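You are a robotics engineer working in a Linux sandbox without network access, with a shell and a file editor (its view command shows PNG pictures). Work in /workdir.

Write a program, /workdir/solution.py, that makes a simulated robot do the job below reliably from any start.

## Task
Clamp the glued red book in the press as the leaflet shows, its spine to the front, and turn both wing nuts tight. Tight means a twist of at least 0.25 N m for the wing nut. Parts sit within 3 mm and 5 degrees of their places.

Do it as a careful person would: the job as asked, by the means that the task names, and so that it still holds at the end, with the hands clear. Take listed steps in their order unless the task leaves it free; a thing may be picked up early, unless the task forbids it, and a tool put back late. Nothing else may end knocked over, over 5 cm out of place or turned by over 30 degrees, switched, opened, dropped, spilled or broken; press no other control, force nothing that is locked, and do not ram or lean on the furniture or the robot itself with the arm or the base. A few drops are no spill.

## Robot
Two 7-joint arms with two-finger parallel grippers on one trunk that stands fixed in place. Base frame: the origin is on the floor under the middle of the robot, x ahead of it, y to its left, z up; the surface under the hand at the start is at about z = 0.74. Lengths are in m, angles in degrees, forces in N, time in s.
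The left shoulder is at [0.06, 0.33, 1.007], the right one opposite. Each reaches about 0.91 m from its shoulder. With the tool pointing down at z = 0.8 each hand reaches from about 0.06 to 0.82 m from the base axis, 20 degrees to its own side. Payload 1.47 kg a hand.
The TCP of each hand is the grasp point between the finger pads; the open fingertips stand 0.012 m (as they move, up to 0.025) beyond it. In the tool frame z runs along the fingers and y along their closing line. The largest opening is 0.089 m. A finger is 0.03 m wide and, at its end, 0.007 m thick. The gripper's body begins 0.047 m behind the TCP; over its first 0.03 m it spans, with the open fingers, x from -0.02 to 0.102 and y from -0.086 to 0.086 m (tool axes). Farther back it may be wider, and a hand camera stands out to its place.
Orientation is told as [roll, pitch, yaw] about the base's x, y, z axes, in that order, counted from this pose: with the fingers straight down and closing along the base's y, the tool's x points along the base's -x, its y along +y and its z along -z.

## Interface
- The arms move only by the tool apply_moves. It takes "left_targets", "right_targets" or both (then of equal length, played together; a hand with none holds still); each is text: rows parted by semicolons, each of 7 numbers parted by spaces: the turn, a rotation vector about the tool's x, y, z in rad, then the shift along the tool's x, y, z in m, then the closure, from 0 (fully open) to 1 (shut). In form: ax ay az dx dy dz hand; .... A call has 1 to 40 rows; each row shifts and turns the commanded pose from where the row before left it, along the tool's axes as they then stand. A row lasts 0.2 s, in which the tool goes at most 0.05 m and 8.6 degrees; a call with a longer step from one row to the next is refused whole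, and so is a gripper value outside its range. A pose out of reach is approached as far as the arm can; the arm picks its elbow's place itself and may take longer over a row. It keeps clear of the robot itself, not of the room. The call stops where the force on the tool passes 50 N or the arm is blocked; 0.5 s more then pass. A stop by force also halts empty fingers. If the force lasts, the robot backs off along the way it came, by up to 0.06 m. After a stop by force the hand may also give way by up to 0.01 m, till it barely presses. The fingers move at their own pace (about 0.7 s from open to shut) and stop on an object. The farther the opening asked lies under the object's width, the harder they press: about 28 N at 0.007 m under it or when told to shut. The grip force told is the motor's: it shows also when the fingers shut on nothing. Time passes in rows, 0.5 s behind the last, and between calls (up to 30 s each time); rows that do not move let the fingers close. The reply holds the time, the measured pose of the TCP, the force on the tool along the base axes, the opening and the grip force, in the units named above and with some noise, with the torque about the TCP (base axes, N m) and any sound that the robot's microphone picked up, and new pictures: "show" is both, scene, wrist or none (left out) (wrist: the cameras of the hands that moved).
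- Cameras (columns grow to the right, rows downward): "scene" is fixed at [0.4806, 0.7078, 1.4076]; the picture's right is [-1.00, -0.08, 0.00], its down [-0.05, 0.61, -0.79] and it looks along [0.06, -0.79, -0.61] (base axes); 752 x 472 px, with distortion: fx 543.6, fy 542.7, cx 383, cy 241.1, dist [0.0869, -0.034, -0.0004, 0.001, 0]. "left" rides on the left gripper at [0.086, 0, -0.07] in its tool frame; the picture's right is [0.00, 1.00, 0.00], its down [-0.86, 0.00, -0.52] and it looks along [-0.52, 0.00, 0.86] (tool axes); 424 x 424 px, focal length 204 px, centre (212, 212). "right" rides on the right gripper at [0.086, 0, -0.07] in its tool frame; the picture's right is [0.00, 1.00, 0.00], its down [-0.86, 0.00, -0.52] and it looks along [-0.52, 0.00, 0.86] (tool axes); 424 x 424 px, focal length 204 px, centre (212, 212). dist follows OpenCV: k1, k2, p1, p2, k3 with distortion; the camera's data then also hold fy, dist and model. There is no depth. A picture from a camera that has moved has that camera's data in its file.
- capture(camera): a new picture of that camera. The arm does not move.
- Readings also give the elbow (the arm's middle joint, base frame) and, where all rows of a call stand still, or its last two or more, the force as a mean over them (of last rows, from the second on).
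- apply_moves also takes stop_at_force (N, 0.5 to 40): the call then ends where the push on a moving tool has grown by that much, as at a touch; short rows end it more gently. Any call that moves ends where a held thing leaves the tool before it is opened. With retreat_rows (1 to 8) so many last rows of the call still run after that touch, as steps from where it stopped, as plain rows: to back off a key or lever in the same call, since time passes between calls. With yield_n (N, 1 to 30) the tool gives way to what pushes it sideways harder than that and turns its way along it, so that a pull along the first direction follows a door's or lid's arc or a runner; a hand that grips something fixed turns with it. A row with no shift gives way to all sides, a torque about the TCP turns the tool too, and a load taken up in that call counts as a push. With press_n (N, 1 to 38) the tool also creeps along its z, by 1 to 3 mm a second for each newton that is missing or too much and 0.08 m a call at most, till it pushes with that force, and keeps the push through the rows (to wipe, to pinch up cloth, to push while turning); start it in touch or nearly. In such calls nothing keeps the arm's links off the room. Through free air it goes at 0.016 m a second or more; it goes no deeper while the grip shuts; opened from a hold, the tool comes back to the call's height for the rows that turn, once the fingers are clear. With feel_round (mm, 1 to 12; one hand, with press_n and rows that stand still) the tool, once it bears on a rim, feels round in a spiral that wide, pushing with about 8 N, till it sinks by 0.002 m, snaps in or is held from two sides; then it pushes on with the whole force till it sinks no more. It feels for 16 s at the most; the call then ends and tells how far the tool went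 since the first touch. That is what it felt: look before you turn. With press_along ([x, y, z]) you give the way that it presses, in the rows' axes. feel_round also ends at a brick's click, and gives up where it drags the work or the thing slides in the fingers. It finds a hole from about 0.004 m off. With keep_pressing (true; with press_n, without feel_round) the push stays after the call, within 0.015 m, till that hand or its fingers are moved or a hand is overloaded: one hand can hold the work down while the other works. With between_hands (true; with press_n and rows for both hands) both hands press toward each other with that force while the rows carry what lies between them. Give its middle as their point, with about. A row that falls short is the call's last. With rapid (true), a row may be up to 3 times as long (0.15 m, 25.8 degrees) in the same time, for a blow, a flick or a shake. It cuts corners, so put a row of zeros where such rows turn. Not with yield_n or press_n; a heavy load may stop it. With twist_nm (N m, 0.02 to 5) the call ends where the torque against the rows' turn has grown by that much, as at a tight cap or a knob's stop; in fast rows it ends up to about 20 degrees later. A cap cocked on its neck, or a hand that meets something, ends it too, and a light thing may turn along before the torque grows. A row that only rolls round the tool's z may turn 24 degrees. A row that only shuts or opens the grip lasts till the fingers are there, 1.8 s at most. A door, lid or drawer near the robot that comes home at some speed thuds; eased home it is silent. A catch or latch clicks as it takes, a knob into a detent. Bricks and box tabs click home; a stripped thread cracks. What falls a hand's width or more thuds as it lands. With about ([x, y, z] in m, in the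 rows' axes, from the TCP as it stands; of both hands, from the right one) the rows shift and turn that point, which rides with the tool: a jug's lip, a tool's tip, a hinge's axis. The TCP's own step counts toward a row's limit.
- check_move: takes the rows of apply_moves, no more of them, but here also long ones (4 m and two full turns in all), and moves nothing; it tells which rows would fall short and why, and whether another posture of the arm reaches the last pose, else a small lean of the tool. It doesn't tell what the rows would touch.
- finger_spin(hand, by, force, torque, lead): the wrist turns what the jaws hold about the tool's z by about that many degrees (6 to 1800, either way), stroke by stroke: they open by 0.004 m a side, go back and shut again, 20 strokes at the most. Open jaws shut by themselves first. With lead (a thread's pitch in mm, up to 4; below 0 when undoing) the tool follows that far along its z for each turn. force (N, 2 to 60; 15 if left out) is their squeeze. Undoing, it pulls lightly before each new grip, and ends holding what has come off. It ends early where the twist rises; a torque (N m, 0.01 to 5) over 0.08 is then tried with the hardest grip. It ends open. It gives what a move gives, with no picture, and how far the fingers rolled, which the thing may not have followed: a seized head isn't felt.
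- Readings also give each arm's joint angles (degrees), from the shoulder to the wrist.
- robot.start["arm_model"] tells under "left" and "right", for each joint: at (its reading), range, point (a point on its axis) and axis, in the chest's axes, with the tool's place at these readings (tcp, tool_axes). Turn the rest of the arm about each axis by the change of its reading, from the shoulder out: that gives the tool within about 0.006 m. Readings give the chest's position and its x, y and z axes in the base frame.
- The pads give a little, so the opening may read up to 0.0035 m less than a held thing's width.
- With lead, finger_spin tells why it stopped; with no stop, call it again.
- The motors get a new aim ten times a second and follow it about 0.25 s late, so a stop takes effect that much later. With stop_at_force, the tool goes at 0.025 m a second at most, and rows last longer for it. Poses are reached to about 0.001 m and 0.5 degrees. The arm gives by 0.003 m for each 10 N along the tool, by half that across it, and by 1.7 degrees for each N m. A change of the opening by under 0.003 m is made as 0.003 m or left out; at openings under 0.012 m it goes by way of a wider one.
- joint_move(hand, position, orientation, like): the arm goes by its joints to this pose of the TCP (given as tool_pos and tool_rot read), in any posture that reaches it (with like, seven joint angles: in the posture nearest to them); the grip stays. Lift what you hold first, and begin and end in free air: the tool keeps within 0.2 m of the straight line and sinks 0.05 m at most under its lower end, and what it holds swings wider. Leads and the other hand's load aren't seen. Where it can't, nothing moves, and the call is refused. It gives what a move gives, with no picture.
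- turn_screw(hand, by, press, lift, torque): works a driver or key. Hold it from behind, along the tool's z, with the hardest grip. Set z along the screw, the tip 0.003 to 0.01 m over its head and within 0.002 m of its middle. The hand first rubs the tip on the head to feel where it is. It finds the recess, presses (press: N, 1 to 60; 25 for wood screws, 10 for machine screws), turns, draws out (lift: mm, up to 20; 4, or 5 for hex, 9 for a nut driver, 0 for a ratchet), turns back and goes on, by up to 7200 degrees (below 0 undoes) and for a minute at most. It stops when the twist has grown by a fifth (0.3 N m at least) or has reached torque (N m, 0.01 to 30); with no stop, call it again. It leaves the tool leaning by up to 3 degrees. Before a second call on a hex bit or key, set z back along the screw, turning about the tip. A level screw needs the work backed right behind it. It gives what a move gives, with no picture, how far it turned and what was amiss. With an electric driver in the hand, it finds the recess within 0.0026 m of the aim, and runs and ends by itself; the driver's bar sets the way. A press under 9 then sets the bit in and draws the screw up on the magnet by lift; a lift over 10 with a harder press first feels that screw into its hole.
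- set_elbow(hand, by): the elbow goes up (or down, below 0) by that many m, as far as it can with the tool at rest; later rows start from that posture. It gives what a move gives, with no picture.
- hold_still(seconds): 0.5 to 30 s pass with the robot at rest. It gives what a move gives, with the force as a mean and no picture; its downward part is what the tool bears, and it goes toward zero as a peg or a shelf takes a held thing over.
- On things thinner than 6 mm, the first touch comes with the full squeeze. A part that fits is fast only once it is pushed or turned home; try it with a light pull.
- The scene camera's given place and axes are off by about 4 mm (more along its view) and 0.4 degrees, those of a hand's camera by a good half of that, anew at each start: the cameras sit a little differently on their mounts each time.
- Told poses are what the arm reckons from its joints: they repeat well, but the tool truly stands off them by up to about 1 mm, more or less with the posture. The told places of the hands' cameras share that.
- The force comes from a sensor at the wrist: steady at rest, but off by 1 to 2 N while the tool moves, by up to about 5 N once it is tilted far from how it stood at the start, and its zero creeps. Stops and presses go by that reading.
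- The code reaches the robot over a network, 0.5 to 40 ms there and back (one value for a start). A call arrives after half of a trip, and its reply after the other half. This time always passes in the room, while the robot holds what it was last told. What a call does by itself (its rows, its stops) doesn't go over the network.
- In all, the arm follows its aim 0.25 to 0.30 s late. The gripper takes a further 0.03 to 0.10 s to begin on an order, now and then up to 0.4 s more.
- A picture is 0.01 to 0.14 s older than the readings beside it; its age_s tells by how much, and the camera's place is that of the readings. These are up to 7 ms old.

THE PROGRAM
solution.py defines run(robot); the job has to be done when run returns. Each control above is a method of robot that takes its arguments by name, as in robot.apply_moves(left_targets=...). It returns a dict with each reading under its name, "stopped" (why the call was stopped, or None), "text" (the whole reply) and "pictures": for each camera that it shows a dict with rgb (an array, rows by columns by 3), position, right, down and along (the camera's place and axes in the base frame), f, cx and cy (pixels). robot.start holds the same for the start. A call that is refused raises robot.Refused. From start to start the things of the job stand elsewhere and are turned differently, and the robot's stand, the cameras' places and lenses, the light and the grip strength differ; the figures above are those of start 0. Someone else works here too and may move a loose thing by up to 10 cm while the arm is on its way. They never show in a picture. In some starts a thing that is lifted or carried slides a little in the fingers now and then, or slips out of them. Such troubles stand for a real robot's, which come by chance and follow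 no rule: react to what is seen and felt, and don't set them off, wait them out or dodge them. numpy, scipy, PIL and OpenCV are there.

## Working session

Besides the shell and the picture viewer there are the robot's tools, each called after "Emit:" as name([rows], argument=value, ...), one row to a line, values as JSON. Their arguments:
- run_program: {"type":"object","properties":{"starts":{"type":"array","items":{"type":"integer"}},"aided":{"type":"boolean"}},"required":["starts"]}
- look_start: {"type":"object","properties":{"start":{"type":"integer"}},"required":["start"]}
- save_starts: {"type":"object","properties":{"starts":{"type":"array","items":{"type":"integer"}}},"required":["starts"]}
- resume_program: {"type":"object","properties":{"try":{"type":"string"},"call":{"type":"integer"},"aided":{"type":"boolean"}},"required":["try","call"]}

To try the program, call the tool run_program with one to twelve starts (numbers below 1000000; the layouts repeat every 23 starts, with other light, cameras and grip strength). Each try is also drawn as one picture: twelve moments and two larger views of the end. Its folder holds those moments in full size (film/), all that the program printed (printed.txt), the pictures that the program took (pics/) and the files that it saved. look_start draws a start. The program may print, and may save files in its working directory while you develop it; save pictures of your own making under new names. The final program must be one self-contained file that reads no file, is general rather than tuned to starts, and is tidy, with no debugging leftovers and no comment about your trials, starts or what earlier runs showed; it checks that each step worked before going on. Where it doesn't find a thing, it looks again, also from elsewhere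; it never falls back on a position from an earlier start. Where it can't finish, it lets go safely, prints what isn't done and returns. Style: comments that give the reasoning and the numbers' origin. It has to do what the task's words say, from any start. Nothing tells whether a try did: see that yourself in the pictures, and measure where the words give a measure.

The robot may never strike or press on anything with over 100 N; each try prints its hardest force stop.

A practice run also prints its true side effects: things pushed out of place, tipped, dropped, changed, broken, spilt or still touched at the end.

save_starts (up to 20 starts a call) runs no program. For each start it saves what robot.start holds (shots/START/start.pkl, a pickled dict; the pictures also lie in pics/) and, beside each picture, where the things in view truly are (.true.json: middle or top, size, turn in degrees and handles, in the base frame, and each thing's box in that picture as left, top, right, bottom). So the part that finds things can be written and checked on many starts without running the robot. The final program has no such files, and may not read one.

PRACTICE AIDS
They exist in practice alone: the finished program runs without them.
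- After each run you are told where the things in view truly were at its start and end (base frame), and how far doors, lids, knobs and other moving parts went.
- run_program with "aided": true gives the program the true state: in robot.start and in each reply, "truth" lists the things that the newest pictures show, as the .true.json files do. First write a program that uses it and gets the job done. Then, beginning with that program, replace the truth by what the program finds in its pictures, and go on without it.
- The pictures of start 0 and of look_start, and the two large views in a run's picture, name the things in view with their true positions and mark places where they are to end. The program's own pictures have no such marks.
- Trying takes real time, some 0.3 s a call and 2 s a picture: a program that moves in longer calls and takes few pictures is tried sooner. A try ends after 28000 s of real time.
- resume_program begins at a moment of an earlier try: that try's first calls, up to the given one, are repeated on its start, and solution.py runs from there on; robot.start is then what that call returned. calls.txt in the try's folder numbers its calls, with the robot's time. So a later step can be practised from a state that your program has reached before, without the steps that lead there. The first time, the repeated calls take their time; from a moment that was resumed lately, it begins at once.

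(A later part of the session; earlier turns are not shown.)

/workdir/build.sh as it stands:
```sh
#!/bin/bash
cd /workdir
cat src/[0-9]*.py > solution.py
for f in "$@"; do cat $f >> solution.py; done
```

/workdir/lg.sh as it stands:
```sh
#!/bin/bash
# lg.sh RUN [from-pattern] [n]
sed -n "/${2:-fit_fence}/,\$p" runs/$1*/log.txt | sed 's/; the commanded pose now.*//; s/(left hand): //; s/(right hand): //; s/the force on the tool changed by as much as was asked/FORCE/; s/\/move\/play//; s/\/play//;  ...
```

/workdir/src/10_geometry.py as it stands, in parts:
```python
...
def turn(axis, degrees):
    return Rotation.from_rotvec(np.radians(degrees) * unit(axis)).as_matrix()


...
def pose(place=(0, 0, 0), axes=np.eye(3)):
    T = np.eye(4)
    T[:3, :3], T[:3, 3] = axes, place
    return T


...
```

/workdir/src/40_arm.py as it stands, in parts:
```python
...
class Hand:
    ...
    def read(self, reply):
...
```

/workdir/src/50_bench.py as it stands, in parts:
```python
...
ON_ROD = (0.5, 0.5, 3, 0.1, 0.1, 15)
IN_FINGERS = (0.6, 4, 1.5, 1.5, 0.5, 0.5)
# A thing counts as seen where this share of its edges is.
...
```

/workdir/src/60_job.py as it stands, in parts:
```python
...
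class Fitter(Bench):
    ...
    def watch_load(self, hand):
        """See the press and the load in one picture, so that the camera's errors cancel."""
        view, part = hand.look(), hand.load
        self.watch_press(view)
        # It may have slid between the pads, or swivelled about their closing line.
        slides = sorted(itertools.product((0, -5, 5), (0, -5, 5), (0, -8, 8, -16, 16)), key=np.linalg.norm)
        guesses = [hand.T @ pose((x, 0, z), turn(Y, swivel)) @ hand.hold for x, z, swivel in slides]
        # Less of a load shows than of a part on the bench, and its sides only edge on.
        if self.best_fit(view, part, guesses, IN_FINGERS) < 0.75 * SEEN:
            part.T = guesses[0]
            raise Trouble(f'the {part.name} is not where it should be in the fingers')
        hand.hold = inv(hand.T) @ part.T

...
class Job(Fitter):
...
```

```bash
cd /workdir; cp -r src src_031; ./lg.sh 031_start7 "STEP.*book" 32 | cut -c1-330; echo; ./lg.sh 031_start0 "STEP.*fence" 42| cut -c1-220; grep -B14 -A22 "TROUBLE.*slipped" runs/031_start0/log.txt | sed 's/  */ /g' | cut -c1-250; tail -qn1 runs/031*/log.txt
```

```text
=== STEP 59 book on the bed
 60 99s work/lay_book/take/travel/cross l [ 50.1 8.3 211.1] w19.9 F[-0.1 -0.2 0.1] Tz0.01 q[ 0 62 26 33 6 75 -81]
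 61 100s work/lay_book/take/travel/cross/swing l [ 33.6 268.7 210.9] w19.9 F[-0.2 -0.6 -0.5] Tz0.05 q[-21 58 24 37 5 83 -98]
 62 101s work/lay_book/take/travel/cross l [ 34. 268.1 174.5] w47.9 F[ 0.3 -0.4 0.2] Tz0.00 q[-20 61 24 37 4 83 -99]
 fit@64 _book/take/stayed/follow book share 0.85 moved [-0.3 -0.8 -0. -0. -0. -0.2] onbed [ 40.1 269.7 -0.1 0. -0.2 0. ] est-true [-0.1 -1. -2.2] tilt 90 yaw 0.0
 65 105s work/lay_book/take l [ 33.7 266.8 115. ] w47.9 F[ 0.2 -0.1 0.7] Tz0.01 q[ -21 64 24 41 4 78 -102]
 fit@67 _book/take/stayed/follow book share 0.92 moved [ 0. -0.1 -0. -0. 0. 0.1] onbed [ 40.1 269.6 -0.1 0. -0.2 0.1] est-true [-0.1 -1.1 -2.2] tilt 90 yaw 0.0
 68 108s work/lay_book/take/grip l [ 34.2 267. 115.1] w24.1 F[ 0.7 -0.3 2.5] Tz0.01 q[ -20 65 23 39 4 79 -101]
 69 110s rk/lay_book/present/travel/cross l [ 21.5 266.6 296. ] w24.1 F[ 0.2 -0.2 -3. ] Tz-0.01 q[-21 52 25 34 6 88 -96]
 70 112s work/lay_book/present/travel/cross/swing l [ 78. 188.6 294.6] w0.0 F[-0.3 -0.3 -1.7] Tz0.03 q[-25 42 35 64 4 50 -97] heard: thud stopped the held thing left the tool; the commanded pose is now the measured one
!!! TROUBLE work/lay_book/present/travel/cross/swing/arrive the book slipped out of the fingers
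 71 113s work/back_off/grip l [ 78.2 187.2 294.6] w11.9 F[ 0.2 -0.3 0.1] Tz0.02 q[-24 43 35 64 4 51 -96]
 72 114s work/back_off l [ 64.1 199.4 318.1] w11.9 F[ 0.1 -0.5 0.2] Tz0.04 q[-27 39 36 65 5 53 -97]
=== STEP 72 book on the bed
 73 117s work/find/look_from/travel/cross/swing l [-149.7 290.6 212.4] w11.9 F[ 0. -0.2 0. ] Tz0.02 q[-20 -2 11 130 9 28 -16]
 74 118s work/find/look_from/travel/cross l [-149.7 290.6 204.7] w88.9 F[-0.1 -0.3 0.3] Tz0.03 q[-19 -2 11 131 9 27 -16]
 77 122s work/find/look_from/travel/cross/swing l [-109.2 380.2 205.1] w88.9 F[-0.1 -0.3 0.1] Tz0.01 q[ -34 33 13 76 16 82 -116]
=== STEP 79 book on the bed
 80 124s work/lay_book/take/travel/cross l [-109.5 380. 214.9] w88.9 F[-0.1 -0.2 0.2] Tz0.01 q[ -34 33 13 74 16 83 -116]
 81 126s work/lay_book/take/travel/cross/swing l [122.5 189.6 216.7] w88.9 F[ 0.2 -0.5 0.5] Tz0.03 q[-11 64 24 32 4 63 -94]
 82 127s work/lay_book/take/travel/cross l [122.6 189.2 158.2] w47.9 F[ 0. -0.6 0.2] Tz0.04 q[-12 68 24 34 4 60 -96]
 fit@84 _book/take/stayed/follow book share 0.37 moved [-0.2 1.2 -0. -0. -0. -0.1] onbed [161.4 196.6 -8.9 -0. -0. 5.4] est-true [-41.7 -4.1 39.8] tilt 90 yaw -175.0
 85 130s take/find/look_from/travel/cross l [122.2 189.3 216.8] w47.9 F[-0.6 -0.1 0.5] Tz0.04 q[-12 63 24 34 4 62 -94]
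 86 133s ook/take/find/look_from/travel/cross/swing l [-149.2 290.8 217.6] w47.9 F[-0.3 -0.4 0.4] Tz0.02 q[-14 -3 5 130 8 28 -15]
 87 134s take/find/look_from/travel/cross l [-149.3 290.1 205. ] w88.6 F[-0.3 -0.2 0.1] Tz0.02 q[-13 -2 5 131 9 26 -16]
 90 138s ook/take/find/look_from/travel/cross/swing l [-109.7 380. 205.4] w88.6 F[ 0.2 -0.2 0.5] Tz0.00 q[ -34 33 12 76 16 82 -116]
 93 140s work/lay_book/take/travel/cross l [-109.8 379.9 215.9] w88.6 F[ 0.1 -0.2 0.4] Tz0.00 q[ -34 33 12 74 16 84 -116]
 94 142s work/lay_book/take/travel/cross/swing l [122.4 190.6 215.2] w88.6 F[ 0.4 -0.2 -0.1] Tz0.01 q[-12 63 25 34 3 62 -94]
 95 143s work/lay_book/take/travel/cross l [122.5 190.6 158.6] w48.3 F[0.1 0. 0.4] Tz0.01 q[-12 67 25 36 3 59 -96]
 fit@97 _book/take/stayed/follow book share 0.27 moved [ 2.3 -2.4 -0. 0. 0. 2.6] onbed [164.5 195. -8.9 -0. -0. 7.9] est-true [-38.6 -5.7 39.9] tilt 90 yaw -175.0
 98 146s take/find/look_from/travel/cross l [122.6 191.3 217.8] w48.3 F[-0.1 -0.9 0.8] Tz0.06 q[-12 63 25 34 3 62 -94]
 99 149s ook/take/find/look_from/travel/cross/swing l [-149.7 290. 217.4] w48.3 F[-0.1 -0.7 0.2] Tz0.05 q[-15 -3 6 130 8 28 -15]

=== STEP 37 fence in its slot
 38 71s t_fence/bring_long/take/travel/cross/swing l [-125.2 354.1 202.9] w88.8 F[-0.2 -0.2 0.3] Tz0.02 q[-12 -9 17 144 -37 10 49]
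 39 73s nce/bring_long/take/travel/cross l [-125.2 354.6 103.9] w32.1 F[-0.1 -0.6 0.2] Tz0.05 q[ -20 8 23 136 -100 9 107]
 fit@41 _long/take/stayed/follow fence share 0.94 moved [ 0. 0.8 -0. 0. -0. -0.1] onbed [-120.1 354.9 -0.2 -0.1 -0. 98.4] est-true [-1.3 -1. 0.3] tilt 0 yaw -171.0
 42 77s work/fit_fence/bring_long/take l [-125.6 353.9 44.2] w32.1 F[-0.3 -0.6 0.5] Tz0.06 q[ -21 19 25 133 -121 15 126]
 fit@44 _long/take/stayed/follow fence share 0.90 moved [-0.1 0.3 -0. 0. -0. -0.1] onbed [-120.5 354.8 -0.2 -0.1 -0. 98.3] est-true [-1.7 -1.1 0.3] tilt 0 yaw -171.0
 45 79s work/fit_fence/bring_long/take/grip l [-125.7 354. 44.2] w8.0 F[-0.5 -0.5 0.4] Tz0.04 q[ -21 18 25 133 -121 15 126]
 46 82s /bring_long/present/travel/cross l [-126.9 354.2 239.4] w8.0 F[ 0. -0.4 0.2] Tz0.04 q[ -7 -14 14 143 -26 15 40]
 47 85s ence/bring_long/present/travel/cross/swing l [ 49.7 7.4 238.4] w8.0 F[-0.7 -0.5 0.4] Tz0.08 q[ 12 63 35 36 3 64 -67]
 48 88s /bring_long/present/travel/cross l [51.4 6.7 95.9] w8.0 F[-0.3 -0.2 0.3] Tz0.04 q[ 12 73 34 39 3 56 -74]
 fit@50 t/watch_load/watch_press bed share 0.84 moved [-0.1 -0.8 -0. 0. -0. -0.2] onbed [-0. 0. 0. -0. 0. 0.] est-true [-0.2 -1.7 -0.6] tilt 0 yaw -90.0
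 fit@50 _long/present/watch_load fence share 0.83 moved [ 0.5 1.3 -0.4 0.1 0.2 0.3] onbed [53.1 2.8 51.7 0.2 -2.3 0.8] est-true [-1.7 -0.2 5.7] tilt 2 yaw 91.0
 51 90s k/fit_fence/bring_long/present/settle l [50.6 4.5 96.9] w8.0 F[-0.5 -0.3 0.4] Tz0.05 q[ 11 72 35 40 3 55 -74]
 52 92s work/fit_fence/lower/feel l [51.2 5.8 92.7] w8.0 F[-0.7 0.3 0.7] Tz0.06 q[ 11 73 35 40 3 55 -75] stopped in row 4 FORCE
!!! TROUBLE work/fit_fence the fence missed its slot
 53 94s work/back_off l [ 51.5 4.5 122.4] w8.0 F[-0.4 -0.4 0.3] Tz0.05 q[ 12 71 34 37 3 58 -73]
=== STEP 53 fence in its slot
 54 95s /bring_long/present/travel/cross l [ 49.9 5.3 225.7] w8.0 F[-0.6 -0.3 0. ] Tz0.06 q[ 13 64 34 34 3 64 -68]
 55 96s ence/bring_long/present/travel/cross/swing l [ 49.8 6.1 226.5] w8.0 F[-0.5 -0.4 0.4] Tz0.05 q[ 12 64 34 35 3 64 -69]
 56 98s /bring_long/present/travel/cross l [51.8 4.9 97.1] w8.0 F[-0.1 -0.1 0.7] Tz0.01 q[ 12 72 34 40 3 55 -75]
 fit@58 t/watch_load/watch_press bed share 0.84 moved [-0.2 0. -0.1 0. -0. 0. ] onbed [-0. 0. 0. 0. -0. 0.] est-true [-0.4 -1.7 -0.7] tilt 0 yaw -90.0
 fit@58 _long/present/watch_load fence share 0.81 moved [-0.1 0.2 -0.4 0.2 -0. -0.1] onbed [53.2 0.3 52. 0.2 -2.9 -0. ] est-true [-1. -0.6 5. ] tilt 3 yaw 90.0
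 59 101s k/fit_fence/bring_long/present/settle l [50.7 4.7 97.1] w8.0 F[-0.5 -0.2 0.4] Tz0.05 q[ 11 72 34 40 3 55 -75]
 60 102s work/fit_fence/lower/feel l [51.6 5.6 92.9] w8.0 F[-0.6 0.5 0.8] Tz0.05 q[ 12 73 34 40 3 55 -75] stopped in row 4 FORCE
!!! TROUBLE work/fit_fence the fence missed its slot
 61 104s work/back_off l [ 50.4 5.1 122.9] w8.0 F[-0.3 -0.2 0.3] Tz0.03 q[ 12 70 34 39 3 57 -73]
=== STEP 61 fence in its slot
 62 106s /bring_long/present/travel/cross l [ 48.8 6.7 225.7] w8.0 F[-0.9 -0.5 0.2] Tz0.08 q[ 12 63 34 36 4 64 -69]
 63 107s ence/bring_long/present/travel/cross/swing l [ 49.1 5.6 226.7] w8.0 F[-0.5 -0.2 0.5] Tz0.05 q[ 12 64 34 35 4 64 -68]
 64 109s /bring_long/present/travel/cross l [51.1 5.2 97. ] w8.0 F[-0.7 1. 1.5] Tz-0.01 q[ 11 72 34 40 4 55 -75]
 fit@66 t/watch_load/watch_press bed share 0.84 moved [ 0.1 0.1 -0.1 0. -0. -0. ] onbed [ 0. 0. 0. 0. -0. -0.] est-true [-0.3 -1.6 -0.8] tilt 0 yaw -90.0
 fit@66 _long/present/watch_load fence share 0.87 moved [ 0. -0.9 -4.4 -0. 0. -0.2] onbed [53.1 -0.7 47.8 -0. -2.8 0.1] est-true [-1. -1.5 3.8] tilt 3 yaw 90.0
 67 112s k/fit_fence/bring_long/present/settle l [ 50.6 6. 101.5] w8.0 F[-0.5 -0.4 0.5] Tz0.05 q[ 11 72 34 40 4 55 -74]
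 fit@69 t/watch_load/watch_press bed share 0.87 moved [ 0.1 -0.3 -0.1 0. -0. 0. ] onbed [ 0. 0. 0. 0. 0. -0.] est-true [-0.3 -1.9 -0.8] tilt 0 yaw -90.0
 fit@69 _long/present/watch_load fence share 0.78 moved [ 0.2 -1.6 -4.2 0. 0.1 0.2] onbed [52.6 -1.1 48. -0.1 -2.3 0.3] est-true [-1.4 -2.1 -1.1] tilt 3 yaw 90.0
 70 115s k/fit_fence/bring_long/present/settle l [ 51. 7. 105.5] w8.0 F[-0.5 -0.3 0.5] Tz0.05 q[ 11 71 34 40 4 56 -74]
 fit@72 t/watch_load/watch_press bed share 0.86 moved [-0.1 -0.1 -0. 0. -0. 0. ] onbed [0. 0. 0. 0. 0. 0.] est-true [-0.4 -2. -0.9] tilt 0 yaw -90.0
 fit@72 _long/present/watch_load fence share 0.86 moved [-0. -0.1 -0.3 0.1 -0. -0.1] onbed [53. -0.3 51.6 -0. -2.3 0.2] est-true [-1. -3.3 -1.6] tilt 3 yaw 90.0
 73 117s k/fit_fence/bring_long/present/settle l [ 51.4 6.8 105.3] w8.0 F[-0.4 -0.2 0.4] Tz0.04 q[ 12 72 34 38 4 57 -74]
 74 119s k/fit_fence/bring_long/present/settle l [ 50.5 7.7 105. ] w8.0 F[-0.5 -0.2 0.7] Tz0.04 q[ 12 72 34 39 4 57 -74]
 75 121s work/fit_fence/lower/feel l [51. 6.8 86.8] w8.0 F[-0.2 -1.5 3.5] Tz0.03 q[ 12 74 34 39 4 55 -75]
 76 122s work/fit_fence/let_go/grip l [50.4 6.9 85.1] w20.0 F[-0.6 -0.3 0.4] Tz0.06 q[ 11 73 34 40 4 55 -75]
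107 167s work/lay_book/travel/cross/move/play l [ 11.9 28. 160.1] w88.8 F[-0.5 0.1 0.8] Tz0.04 q[ 10 55 27 55 6 59 -68]
 fit@109 book/inspect/watch_press bed share 0.86 moved [-1.2 1.5 0. -0. -0. 0. ] onbed [ 0. 0. 0. 0. -0. 0.] est-true [-0.4 -1.9 -0.8] tilt 0 yaw -90.0
 fit@109 work/lay_book/inspect book share 0.73 moved [-0.1 -0.6 -0.9 -0.1 -0. 0. ] onbed [ 49.5 -0.6 57.9 -0.1 -90. -0.1] est-true [ 0.5 -2.4 -0.2] tilt 90 yaw -176.0
 fit@111 firm/inspect/watch_press bed share 0.87 moved [-0. 0. -0. -0. -0. -0.] onbed [0. 0. 0. 0. 0. 0.] est-true [-0.4 -1.9 -0.8] tilt 0 yaw -90.0
 fit@111 lay_book/confirm/inspect book share 0.77 moved [-0.1 -0.6 -0.9 -0.1 -0. 0. ] onbed [ 49.5 -0.6 57.9 -0.1 -90. -0.1] est-true [ 0.5 -2.4 -0.2] tilt 90 yaw -176.0
=== STEP 111 pressing board on the book
112 170s ard/bring_long/take/travel/cross/move/play l [ 11.8 27.5 198.5] w88.8 F[-0.6 0.1 0. ] Tz0.04 q[ 11 54 27 50 6 65 -66]
113 172s y_board/bring_long/take/travel/cross/swing l [-80.6 239.1 199.2] w88.8 F[-0.3 0. 0.6] Tz0.02 q[ 7 22 0 95 32 69 -108]
114 174s ard/bring_long/take/travel/cross/move/play l [-79.9 239.6 100.2] w60.1 F[-0.1 0. 0.5] Tz0.01 q[ 6 29 2 100 35 58 -115]
 fit@116 _long/take/stayed/follow pressing board share 0.94 moved [ 0.2 -0.3 -0.3 -0. 0. 0. ] onbed [-81.7 232.9 -0.4 -0. -0. -12.2] est-true [-0.6 -1. -0.3] tilt 0 yaw -102.0
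117 178s work/lay_board/bring_long/take/move/play l [-79.5 238.8 40.4] w60.1 F[-0.3 -0.2 0.6] Tz0.02 q[ 6 35 3 101 36 52 -119]
 fit@119 _long/take/stayed/follow pressing board share 0.80 moved [-0.3 0.1 -0.2 0. -0. -0.2] onbed [-82. 233.1 -0.6 0. -0.1 -12.4] est-true [-0.8 -0.9 -0.5] tilt 0 yaw -102.0
120 180s work/lay_board/bring_long/take/grip/play l [-79.8 238.8 40.1] w36.0 F[-0.2 -0.1 0.6] Tz0.02 q[ 6 35 3 101 37 52 -119]
121 182s /bring_long/present/travel/cross/move/play l [-79.7 239.9 163.6] w0.0 F[-0.2 -0.2 0.4] Tz0.01 q[ 5 24 3 98 32 64 -110] stopped in row 7 (left hand): the held thing left the tool; the commanded pose is now the measured one
!!! TROUBLE work/lay_board/bring_long/present/travel/cross/move/play/arrive the pressing board slipped out of the fingers
122 183s work/back_off/grip/play l [-79.7 239.8 163.8] w12.0 F[-0.3 0.1 0.5] Tz0.02 q[ 5 24 3 98 32 64 -110]
123 185s work/back_off/move/play l [-76.2 255.2 190.1] w12.0 F[-0.4 0. 0.4] Tz0.02 q[ 4 23 2 95 31 69 -110]
=== STEP 123 pressing board on the book
124 186s work/find/look_from/travel/cross/move/play l [-77.3 255.1 209.9] w12.0 F[-0.1 -0.1 0.1] Tz0.01 q[ 3 22 2 94 31 71 -108]
125 190s work/find/look_from/travel/cross/swing l [-148.1 290.3 209.8] w12.0 F[-0.2 -0.1 0.4] Tz0.00 q[ 28 -9 -12 137 -18 29 30]
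126 191s work/find/look_from/travel/cross/move/play l [-148.7 290.1 205.1] w88.8 F[-0.3 -0.1 0.6] Tz0.01 q[ 28 -9 -12 137 -18 28 30]
=== STEP 128 pressing board on the book
129 200s y_board/bring_long/take/travel/cross/swing l [-76.7 239.2 200.5] w88.8 F[-0.4 0.1 0.3] Tz0.03 q[ 5 23 2 94 31 70 -107]
130 202s ard/bring_long/take/travel/cross/move/play l [-76.1 238.7 100.7] w59.6 F[-0.4 -0.1 0.7] Tz0.04 q[ 7 30 2 99 34 58 -114]
 fit@132 _long/take/stayed/follow pressing board share 0.96 moved [ 0.1 -0.4 -0.3 -0. -0. 0.2] onbed [-78.6 232.9 -0.3 -0. -0. -11.7] est-true [-0.4 -1. -0.2] tilt 0 yaw -102.0
133 206s work/lay_board/bring_long/take/move/play l [-76.6 239.7 40.3] w59.6 F[-0.5 0. 0.5] Tz0.05 q[ 6 36 3 101 37 52 -119]
 fit@135 _long/take/stayed/follow pressing board share 0.82 moved [ 0.2 0.2 -0.2 0. 0. 0.1] onbed [-78.4 233. -0.5 0. -0.1 -11.7] est-true [-0.2 -0.9 -0.4] tilt 0 yaw -102.0
136 209s work/lay_board/bring_long/take/grip/play l [-76.8 239.8 40.5] w36.0 F[-0.2 -0.5 0.6] Tz-0.01 q[ 6 36 3 101 37 52 -119]
137 212s /bring_long/present/travel/cross/move/play l [-77.4 239.6 222.6] w36.0 F[-0.5 0. -1.1] Tz0.03 q[ 4 21 3 92 31 72 -106]
138 214s oard/bring_long/present/travel/cross/swing l [ 1.3 6.2 222.2] w36.0 F[-0.7 -0.2 -0.7] Tz0.07 q[ 15 54 25 47 7 67 -64]
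139 215s /bring_long/present/travel/cross/move/play l [ 1.9 7.6 119.6] w36.0 F[-0.3 0. -0.7] Tz0.03 q[ 13 57 25 60 8 53 -69]
 fit@141 t/watch_load/watch_press bed share 0.79 moved [ 0.1 -0.1 0. -0. -0. -0.1] onbed [ 0. -0. 0. -0. 0. 0.] est-true [-0.3 -2. -0.8] tilt 0 yaw -90.0
 fit@141 _long/present/watch_load pressing board share 0.94 moved [ 0.5 -0.4 -0.5 0.4 0. 0.1] onbed [ 1.4 0.5 77.8 0.5 -0.2 0.1] est-true [-0.9 -1.6 -1.2] tilt 0 yaw -90.0
142 218s k/lay_board/bring_long/present/settle/play l [ 0.9 7.3 119.9] w36.0 F[-0.6 -0.4 -0.7] Tz0.05 q[ 12 56 26 60 8 53 -70]
143 220s work/lay_board/lower/feel/move/play l [ 1.1 7.6 110.4] w36.0 F[-0.2 -0.6 1.5] Tz0.02 q[ 12 57 26 61 8 52 -70] stopped in row 5 (left hand): the force on the tool changed by as much as was asked; the commanded pose now lies on the row's line,
144 221s work/lay_board/let_go/grip/play l [ 1.1 7.6 110.3] w48.4 F[-0.6 -0.2 0.6] Tz0.05 q[ 12 57 26 61 8 52 -70]
145 222s work/lay_board/let_go/move/play l [ 0.7 7.8 154.5] w48.4 F[-0.9 -0.1 0.5] Tz0.06 q[ 13 54 26 58 8 57 -68]
cpu 29.555525559
cpu 25.060022938
cpu 23.501477845
cpu 23.807884731
cpu 24.427412727
cpu 64.527774593
```

View /workdir/runs/031_start7/film.png

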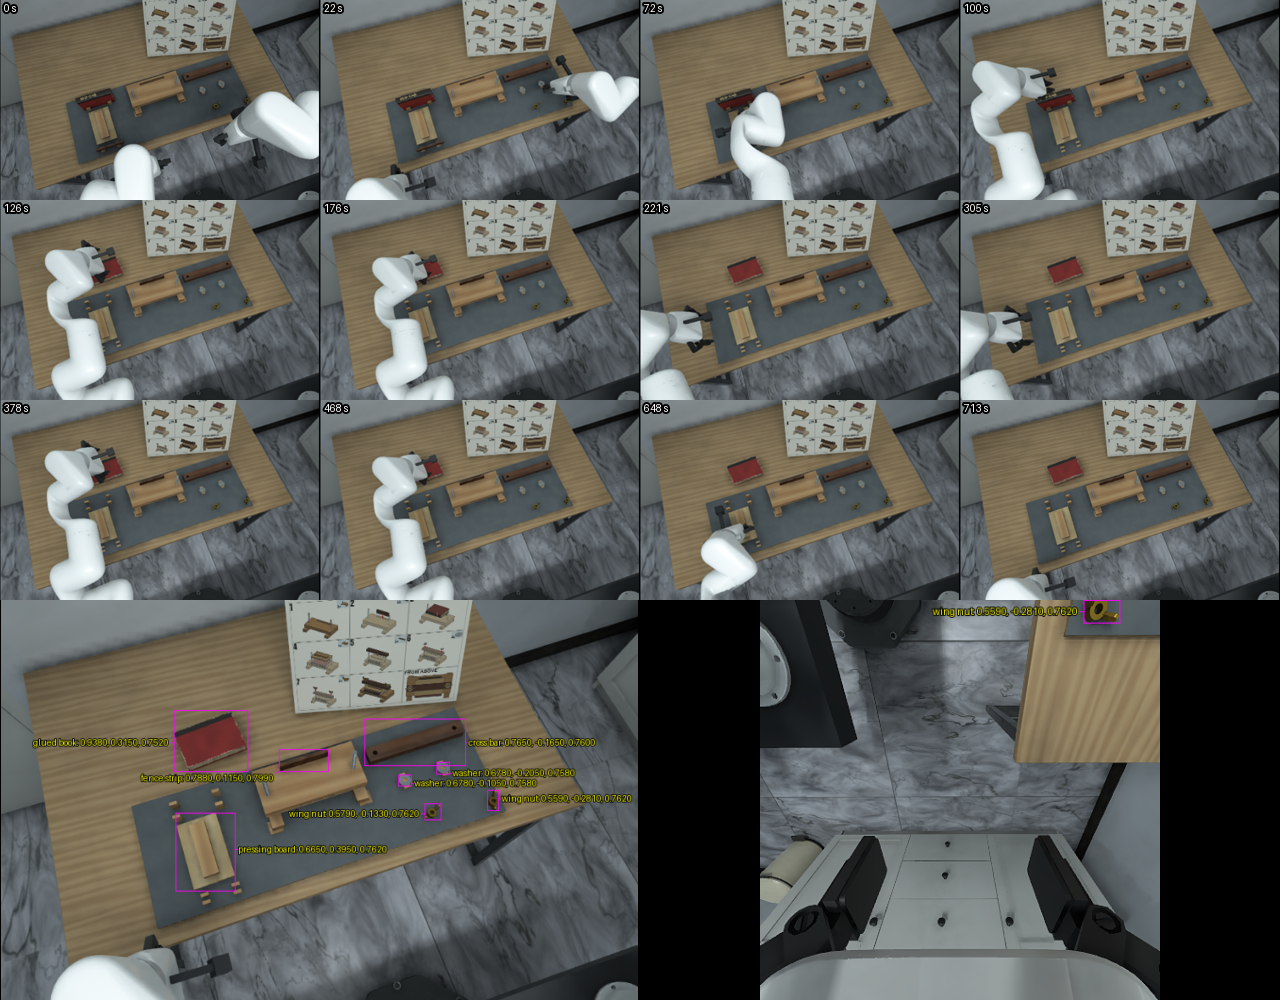

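```bash
cd /workdir
python3 - <<'P'
p='src/50_bench.py'; s=open(p).read()
s=s.replace("IN_FINGERS = (0.6, 4, 1.5, 1.5, 0.5, 0.5)","IN_FINGERS = (0.6, 1, 5, 1.5, 0.5, 0.5)")
open(p,'w').write(s)
p='src/60_job.py'; s=open(p).read()
s=s.replace('''        slides = sorted(itertools.product((0, -5, 5), (0, -5, 5), (0, -8, 8, -16, 16)), key=np.linalg.norm)
        guesses = [hand.T @ pose((x, 0, z), turn(Y, swivel)) @ hand.hold for x, z, swivel in slides]
''','''        guesses = [hand.T @ pose(axes=turn(Y, swivel)) @ hand.hold @ pose(-Z * slide)
                   for swivel in (0, -8, 8, -16, 16) for slide in (0, 4, 8, 12)]
''')
open(p,'w').write(s)
P
cat > short.py <<'E'
# stats only: stop once the nuts are started
_td2 = Job.to_do
Job.to_do = lambda s: [x for x in _td2(s) if 'run down' not in x[0] and 'tight' not in x[0]]
MISHAPS = 5
E
./build.sh dbg.py short.py
```

```text
(no output)
```

Emit:
run_program(starts=[102,104,106,108,110,113,121,123,126,128,134,137], aided=true)

```text
start 102: the program ran to its end; ended at 358 s after 250 calls; force stops 0; side effects: none; picture: runs/032_start102/film.png
truly, at the start (base frame, m): fence strip middle [0.458, 0.235, 0.765], turned -90.0 degrees; glued book middle [0.675, 0.235, 0.803], turned 0.0 degrees; pressing board middle [0.539, 0.213, 0.762], turned 87.0 degrees; cross bar middle [0.66, -0.37, 0.76], turned -99.0 degrees; washer middle [0.578, -0.255, 0.758], turned -90.0 degrees; washer middle [0.578, -0.355, 0.758], turned -90.0 degrees; wing nut middle [0.483, -0.217, 0.762], turned 83.0 degrees; wing nut middle [0.477, -0.32, 0.762], turned 98.0 degrees; press kit board middle [0.58, -0.035, 0.759], turned -90.0 degrees; book press bed middle [0.635, -0.035, 0.814], turned -90.0 degrees
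truly, at the end (base frame, m): fence strip middle [0.688, -0.035, 0.799], turned -90.0 degrees; glued book middle [0.629, -0.035, 0.807], turned -168.0 degrees; pressing board middle [0.636, -0.036, 0.832], turned 90.0 degrees; cross bar middle [0.635, -0.035, 0.856], turned -90.0 degrees; washer middle [0.635, 0.07, 0.868], turned -69.0 degrees; washer middle [0.635, -0.14, 0.868], turned -62.0 degrees; wing nut middle [0.635, 0.07, 0.89], turned 34.0 degrees; wing nut middle [0.635, -0.14, 0.89], turned -156.0 degrees
Mishap: the fence slipped out of the fingers
The book is clamped and both wing nuts are tight.

start 104: the program ran to its end; ended at 281 s after 185 calls; force stops 0; side effects: none; picture: runs/032_start104/film.png
truly, at the start (base frame, m): fence strip middle [0.508, 0.285, 0.765], turned -90.0 degrees; glued book middle [0.725, 0.285, 0.803], turned 0.0 degrees; pressing board middle [0.62, 0.34, 0.762], turned 69.0 degrees; cross bar middle [0.705, -0.292, 0.76], turned 78.0 degrees; washer middle [0.628, -0.205, 0.758], turned -90.0 degrees; washer middle [0.628, -0.305, 0.758], turned -90.0 degrees; wing nut middle [0.529, -0.224, 0.762], turned -108.0 degrees; wing nut middle [0.545, -0.389, 0.762], turned -149.0 degrees
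truly, at the end (base frame, m): fence strip middle [0.738, 0.015, 0.799], turned -90.0 degrees; glued book middle [0.68, 0.017, 0.807], turned 177.0 degrees; pressing board middle [0.685, 0.015, 0.832], turned -90.0 degrees; cross bar middle [0.685, 0.016, 0.856], turned 90.0 degrees; washer middle [0.627, -0.204, 0.758], turned -98.0 degrees; washer middle [0.628, -0.305, 0.758], turned -90.0 degrees; wing nut middle [0.529, -0.224, 0.762], turned -108.0 degrees; wing nut middle [0.545, -0.389, 0.762], turned -149.0 degrees
Mishap: the book slipped out of the fingers
Mishap: the right arm did not get where it should
Mishap: the right arm did not get where it should
Mishap: the right arm did not get where it should
Mishap: the right arm did not get where it should
Mishap: the right arm did not get where it should
Mishap: the right arm did not get where it should
Mishap: the right arm did not get where it should
Mishap: the right arm did not get where it should
Not done: left washer on its rod, right washer on its rod, left wing nut on its rod, right wing nut on its rod

start 106: the program ran to its end; ended at 334 s after 226 calls; force stops 0; side effects: none; picture: runs/032_start106/film.png
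truly, at the start (base frame, m): fence strip middle [0.495, 0.361, 0.765], turned 66.0 degrees; glued book middle [0.725, 0.285, 0.803], turned 0.0 degrees; pressing board middle [0.619, 0.253, 0.762], turned -122.0 degrees; cross bar middle [0.715, -0.265, 0.76], turned -90.0 degrees; washer middle [0.628, -0.205, 0.758], turned -90.0 degrees; washer middle [0.628, -0.305, 0.758], turned -90.0 degrees; wing nut middle [0.55, -0.27, 0.762], turned 155.0 degrees; wing nut middle [0.528, -0.37, 0.762], turned -166.0 degrees; press kit board middle [0.63, 0.015, 0.759], turned -90.0 degrees; book press bed middle [0.685, 0.015, 0.814], turned -90.0 degrees
truly, at the end (base frame, m): fence strip middle [0.739, 0.016, 0.799], turned -90.0 degrees; glued book middle [0.679, 0.015, 0.807], turned -180.0 degrees; pressing board middle [0.686, 0.015, 0.832], turned 90.0 degrees; cross bar middle [0.686, 0.015, 0.856], turned -90.0 degrees; washer middle [0.684, 0.12, 0.868], turned -72.0 degrees; washer middle [0.686, -0.09, 0.868], turned -69.0 degrees; wing nut middle [0.685, -0.09, 0.89], turned -159.0 degrees; wing nut middle [0.685, 0.12, 0.89], turned -144.0 degrees
The book is clamped and both wing nuts are tight.

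start 108: the program ran to its end; ended at 333 s after 230 calls; force stops 0; side effects: none; picture: runs/032_start108/film.png
truly, at the start (base frame, m): fence strip middle [0.631, 0.138, 0.765], turned 4.0 degrees; glued book middle [0.725, 0.235, 0.803], turned 0.0 degrees; pressing board middle [0.609, 0.303, 0.762], turned 78.0 degrees; cross bar middle [0.715, -0.315, 0.76], turned -90.0 degrees; washer middle [0.628, -0.255, 0.758], turned -90.0 degrees; washer middle [0.628, -0.355, 0.758], turned -90.0 degrees; wing nut middle [0.545, -0.217, 0.762], turned -128.0 degrees; wing nut middle [0.527, -0.411, 0.762], turned -5.0 degrees; press kit board middle [0.63, -0.035, 0.759], turned -90.0 degrees; book press bed middle [0.685, -0.035, 0.814], turned -90.0 degrees
truly, at the end (base frame, m): fence strip middle [0.738, -0.035, 0.799], turned -90.0 degrees; glued book middle [0.68, -0.034, 0.807], turned -149.0 degrees; pressing board middle [0.688, -0.035, 0.832], turned -89.0 degrees; cross bar middle [0.685, -0.035, 0.856], turned -90.0 degrees; washer middle [0.685, 0.069, 0.868], turned -71.0 degrees; washer middle [0.685, -0.14, 0.868], turned -73.0 degrees; wing nut middle [0.686, -0.14, 0.89], turned -163.0 degrees; wing nut middle [0.684, 0.07, 0.89], turned 32.0 degrees
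The book is clamped and both wing nuts are tight.

start 110: the program ran to its end; ended at 415 s after 271 calls; force stops 0; side effects: none; picture: runs/032_start110/film.png
truly, at the start (base frame, m): fence strip middle [0.597, 0.246, 0.765], turned 32.0 degrees; glued book middle [0.775, 0.335, 0.803], turned 0.0 degrees; pressing board middle [0.656, 0.428, 0.762], turned 91.0 degrees; cross bar middle [0.765, -0.215, 0.76], turned -90.0 degrees; washer middle [0.678, -0.155, 0.758], turned -90.0 degrees; washer middle [0.678, -0.255, 0.758], turned -90.0 degrees; wing nut middle [0.595, -0.155, 0.762], turned -90.0 degrees; wing nut middle [0.585, -0.242, 0.762], turned -179.0 degrees; press kit board middle [0.68, 0.065, 0.759], turned -90.0 degrees; book press bed middle [0.735, 0.065, 0.814], turned -90.0 degrees
truly, at the end (base frame, m): fence strip middle [0.788, 0.065, 0.799], turned -90.0 degrees; glued book middle [0.73, 0.065, 0.807], turned 180.0 degrees; pressing board middle [0.735, 0.066, 0.832], turned -90.0 degrees; cross bar middle [0.735, 0.066, 0.856], turned -90.0 degrees; washer middle [0.735, 0.17, 0.868], turned -72.0 degrees; washer middle [0.735, -0.04, 0.868], turned -80.0 degrees; wing nut middle [0.735, -0.04, 0.89], turned -152.0 degrees; wing nut middle [0.735, 0.17, 0.89], turned -149.0 degrees
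Mishap: the pressing board slipped out of the fingers
Mishap: the cross bar slipped out of the fingers
The book is clamped and both wing nuts are tight.

start 113: the program ran to its end; ended at 365 s after 256 calls; force stops 0; side effects: none; picture: runs/032_start113/film.png
truly, at the start (base frame, m): fence strip middle [0.535, 0.224, 0.765], turned -86.0 degrees; glued book middle [0.775, 0.285, 0.803], turned 0.0 degrees; pressing board middle [0.656, 0.258, 0.762], turned 75.0 degrees; cross bar middle [0.765, -0.265, 0.76], turned -90.0 degrees; washer middle [0.678, -0.205, 0.758], turned -90.0 degrees; washer middle [0.678, -0.305, 0.758], turned -90.0 degrees; wing nut middle [0.595, -0.205, 0.762], turned -90.0 degrees; wing nut middle [0.576, -0.267, 0.762], turned 32.0 degrees; press kit board middle [0.68, 0.015, 0.759], turned -90.0 degrees
truly, at the end (base frame, m): fence strip middle [0.789, 0.016, 0.799], turned -90.0 degrees; glued book middle [0.731, 0.016, 0.807], turned 178.0 degrees; pressing board middle [0.736, 0.015, 0.832], turned -90.0 degrees; cross bar middle [0.736, 0.016, 0.856], turned -90.0 degrees; washer middle [0.735, 0.121, 0.868], turned -71.0 degrees; washer middle [0.736, -0.09, 0.868], turned -70.0 degrees; wing nut middle [0.736, -0.09, 0.89], turned -162.0 degrees; wing nut middle [0.735, 0.12, 0.89], turned 32.0 degrees
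Mishap: the washer missed its rod
The book is clamped and both wing nuts are tight.

start 121: the program ran to its end; ended at 905 s after 631 calls; force stops 0; side effects: none; picture: runs/032_start121/film.png
truly, at the start (base frame, m): fence strip middle [0.535, 0.14, 0.765], turned 92.0 degrees; glued book middle [0.725, 0.185, 0.803], turned 0.0 degrees; pressing board middle [0.605, 0.185, 0.762], turned -90.0 degrees; cross bar middle [0.715, -0.365, 0.76], turned -90.0 degrees; washer middle [0.628, -0.305, 0.758], turned -90.0 degrees; washer middle [0.628, -0.405, 0.758], turned -90.0 degrees; wing nut middle [0.545, -0.305, 0.762], turned -90.0 degrees; wing nut middle [0.535, -0.495, 0.762], turned 122.0 degrees; press kit board middle [0.63, -0.085, 0.759], turned -90.0 degrees; book press bed middle [0.685, -0.085, 0.814], turned -90.0 degrees
truly, at the end (base frame, m): fence strip middle [0.739, -0.085, 0.799], turned 90.0 degrees; glued book middle [0.681, -0.086, 0.807], turned -180.0 degrees; pressing board middle [0.686, -0.084, 0.832], turned -90.0 degrees; cross bar middle [0.686, -0.084, 0.856], turned 90.0 degrees; washer middle [0.685, 0.02, 0.868], turned -69.0 degrees; washer middle [0.685, -0.19, 0.868], turned -59.0 degrees; wing nut middle [0.545, -0.305, 0.762], turned -90.0 degrees; wing nut middle [0.517, -0.508, 0.756], turned 122.0 degrees
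Mishap: the wing nut slipped out of the fingers
Mishap: the wing nut could not be gripped
Mishap: the wing nut could not be gripped
Mishap: the wing nut is nowhere to be seen
Mishap: the wing nut could not be gripped
Not done: left wing nut on its rod, right wing nut on its rod

start 123: the program ran to its end; ended at 344 s after 236 calls; force stops 0; side effects: none; picture: runs/032_start123/film.png
truly, at the start (base frame, m): fence strip middle [0.5, 0.33, 0.765], turned -179.0 degrees; glued book middle [0.675, 0.385, 0.803], turned 0.0 degrees; pressing board middle [0.562, 0.413, 0.762], turned 11.0 degrees; cross bar middle [0.667, -0.219, 0.76], turned 73.0 degrees; washer middle [0.578, -0.105, 0.758], turned -90.0 degrees; washer middle [0.578, -0.205, 0.758], turned -90.0 degrees; wing nut middle [0.514, -0.112, 0.762], turned 151.0 degrees; wing nut middle [0.498, -0.296, 0.762], turned 18.0 degrees; press kit board middle [0.58, 0.115, 0.759], turned -90.0 degrees; book press bed middle [0.635, 0.115, 0.814], turned -90.0 degrees
truly, at the end (base frame, m): fence strip middle [0.688, 0.115, 0.799], turned 90.0 degrees; glued book middle [0.63, 0.117, 0.807], turned 162.0 degrees; pressing board middle [0.636, 0.115, 0.832], turned -90.0 degrees; cross bar middle [0.636, 0.116, 0.856], turned 90.0 degrees; washer middle [0.635, 0.22, 0.868], turned -64.0 degrees; washer middle [0.635, 0.011, 0.868], turned -73.0 degrees; wing nut middle [0.635, 0.01, 0.89], turned -149.0 degrees; wing nut middle [0.635, 0.22, 0.89], turned 44.0 degrees
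The book is clamped and both wing nuts are tight.

start 126: the program ran to its end; ended at 337 s after 226 calls; force stops 0; side effects: none; picture: runs/032_start126/film.png
truly, at the start (base frame, m): fence strip middle [0.508, 0.335, 0.765], turned -90.0 degrees; glued book middle [0.725, 0.335, 0.803], turned 0.0 degrees; pressing board middle [0.605, 0.335, 0.762], turned -90.0 degrees; cross bar middle [0.694, -0.288, 0.76], turned -91.0 degrees; washer middle [0.628, -0.155, 0.758], turned -90.0 degrees; washer middle [0.628, -0.255, 0.758], turned -90.0 degrees; wing nut middle [0.545, -0.155, 0.762], turned -90.0 degrees; wing nut middle [0.538, -0.234, 0.762], turned -54.0 degrees; press kit board middle [0.63, 0.065, 0.759], turned -90.0 degrees
truly, at the end (base frame, m): fence strip middle [0.738, 0.065, 0.799], turned 90.0 degrees; glued book middle [0.679, 0.065, 0.807], turned 174.0 degrees; pressing board middle [0.686, 0.065, 0.832], turned 90.0 degrees; cross bar middle [0.686, 0.066, 0.856], turned -90.0 degrees; washer middle [0.685, 0.17, 0.868], turned -69.0 degrees; washer middle [0.685, -0.04, 0.868], turned -77.0 degrees; wing nut middle [0.685, -0.04, 0.89], turned -155.0 degrees; wing nut middle [0.685, 0.17, 0.89], turned 39.0 degrees
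The book is clamped and both wing nuts are tight.

start 128: the program ran to its end; ended at 350 s after 236 calls; force stops 0; side effects: none; picture: runs/032_start128/film.png
truly, at the start (base frame, m): fence strip middle [0.489, 0.345, 0.765], turned -116.0 degrees; glued book middle [0.725, 0.285, 0.803], turned 0.0 degrees; pressing board middle [0.605, 0.285, 0.762], turned -90.0 degrees; cross bar middle [0.715, -0.265, 0.76], turned -90.0 degrees; washer middle [0.628, -0.205, 0.758], turned -90.0 degrees; washer middle [0.628, -0.305, 0.758], turned -90.0 degrees; wing nut middle [0.544, -0.166, 0.762], turned -67.0 degrees; wing nut middle [0.541, -0.375, 0.762], turned -31.0 degrees
truly, at the end (base frame, m): fence strip middle [0.738, 0.015, 0.799], turned 90.0 degrees; glued book middle [0.679, 0.015, 0.807], turned 176.0 degrees; pressing board middle [0.686, 0.016, 0.832], turned -90.0 degrees; cross bar middle [0.686, 0.015, 0.856], turned -90.0 degrees; washer middle [0.685, 0.12, 0.868], turned -66.0 degrees; washer middle [0.685, -0.09, 0.868], turned -69.0 degrees; wing nut middle [0.685, -0.09, 0.89], turned 21.0 degrees; wing nut middle [0.685, 0.12, 0.89], turned 36.0 degrees
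The book is clamped and both wing nuts are tight.

start 134: the program ran to its end; ended at 345 s after 235 calls; force stops 0; side effects: none; picture: runs/032_start134/film.png
truly, at the start (base frame, m): fence strip middle [0.508, 0.335, 0.765], turned -90.0 degrees; glued book middle [0.725, 0.335, 0.803], turned 0.0 degrees; pressing board middle [0.612, 0.297, 0.762], turned -115.0 degrees; cross bar middle [0.715, -0.215, 0.76], turned -90.0 degrees; washer middle [0.628, -0.155, 0.758], turned -90.0 degrees; washer middle [0.628, -0.255, 0.758], turned -90.0 degrees; wing nut middle [0.545, -0.155, 0.762], turned -90.0 degrees; wing nut middle [0.531, -0.284, 0.762], turned -2.0 degrees; press kit board middle [0.63, 0.065, 0.759], turned -90.0 degrees; book press bed middle [0.685, 0.065, 0.814], turned -90.0 degrees
truly, at the end (base frame, m): fence strip middle [0.738, 0.065, 0.799], turned 90.0 degrees; glued book middle [0.68, 0.065, 0.807], turned -180.0 degrees; pressing board middle [0.686, 0.065, 0.832], turned 90.0 degrees; cross bar middle [0.685, 0.065, 0.856], turned -90.0 degrees; washer middle [0.685, 0.17, 0.868], turned -69.0 degrees; washer middle [0.685, -0.04, 0.868], turned -79.0 degrees; wing nut middle [0.685, -0.04, 0.89], turned -155.0 degrees; wing nut middle [0.685, 0.17, 0.89], turned 39.0 degrees
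The book is clamped and both wing nuts are tight.

start 137: the program ran to its end; ended at 343 s after 233 calls; force stops 0; side effects: none; picture: runs/032_start137/film.png
truly, at the start (base frame, m): fence strip middle [0.491, 0.399, 0.765], turned -106.0 degrees; glued book middle [0.725, 0.335, 0.803], turned 0.0 degrees; pressing board middle [0.605, 0.335, 0.762], turned -90.0 degrees; cross bar middle [0.703, -0.299, 0.76], turned 94.0 degrees; washer middle [0.628, -0.155, 0.758], turned -90.0 degrees; washer middle [0.628, -0.255, 0.758], turned -90.0 degrees; wing nut middle [0.568, -0.147, 0.762], turned -161.0 degrees; wing nut middle [0.564, -0.277, 0.762], turned -21.0 degrees; press kit board middle [0.63, 0.065, 0.759], turned -90.0 degrees
truly, at the end (base frame, m): fence strip middle [0.738, 0.065, 0.799], turned 90.0 degrees; glued book middle [0.679, 0.066, 0.807], turned 170.0 degrees; pressing board middle [0.686, 0.066, 0.832], turned 90.0 degrees; cross bar middle [0.685, 0.066, 0.856], turned -90.0 degrees; washer middle [0.686, -0.04, 0.868], turned -86.0 degrees; washer middle [0.684, 0.17, 0.868], turned -58.0 degrees; wing nut middle [0.685, -0.04, 0.89], turned -136.0 degrees; wing nut middle [0.685, 0.17, 0.89], turned 37.0 degrees
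The book is clamped and both wing nuts are tight.
```

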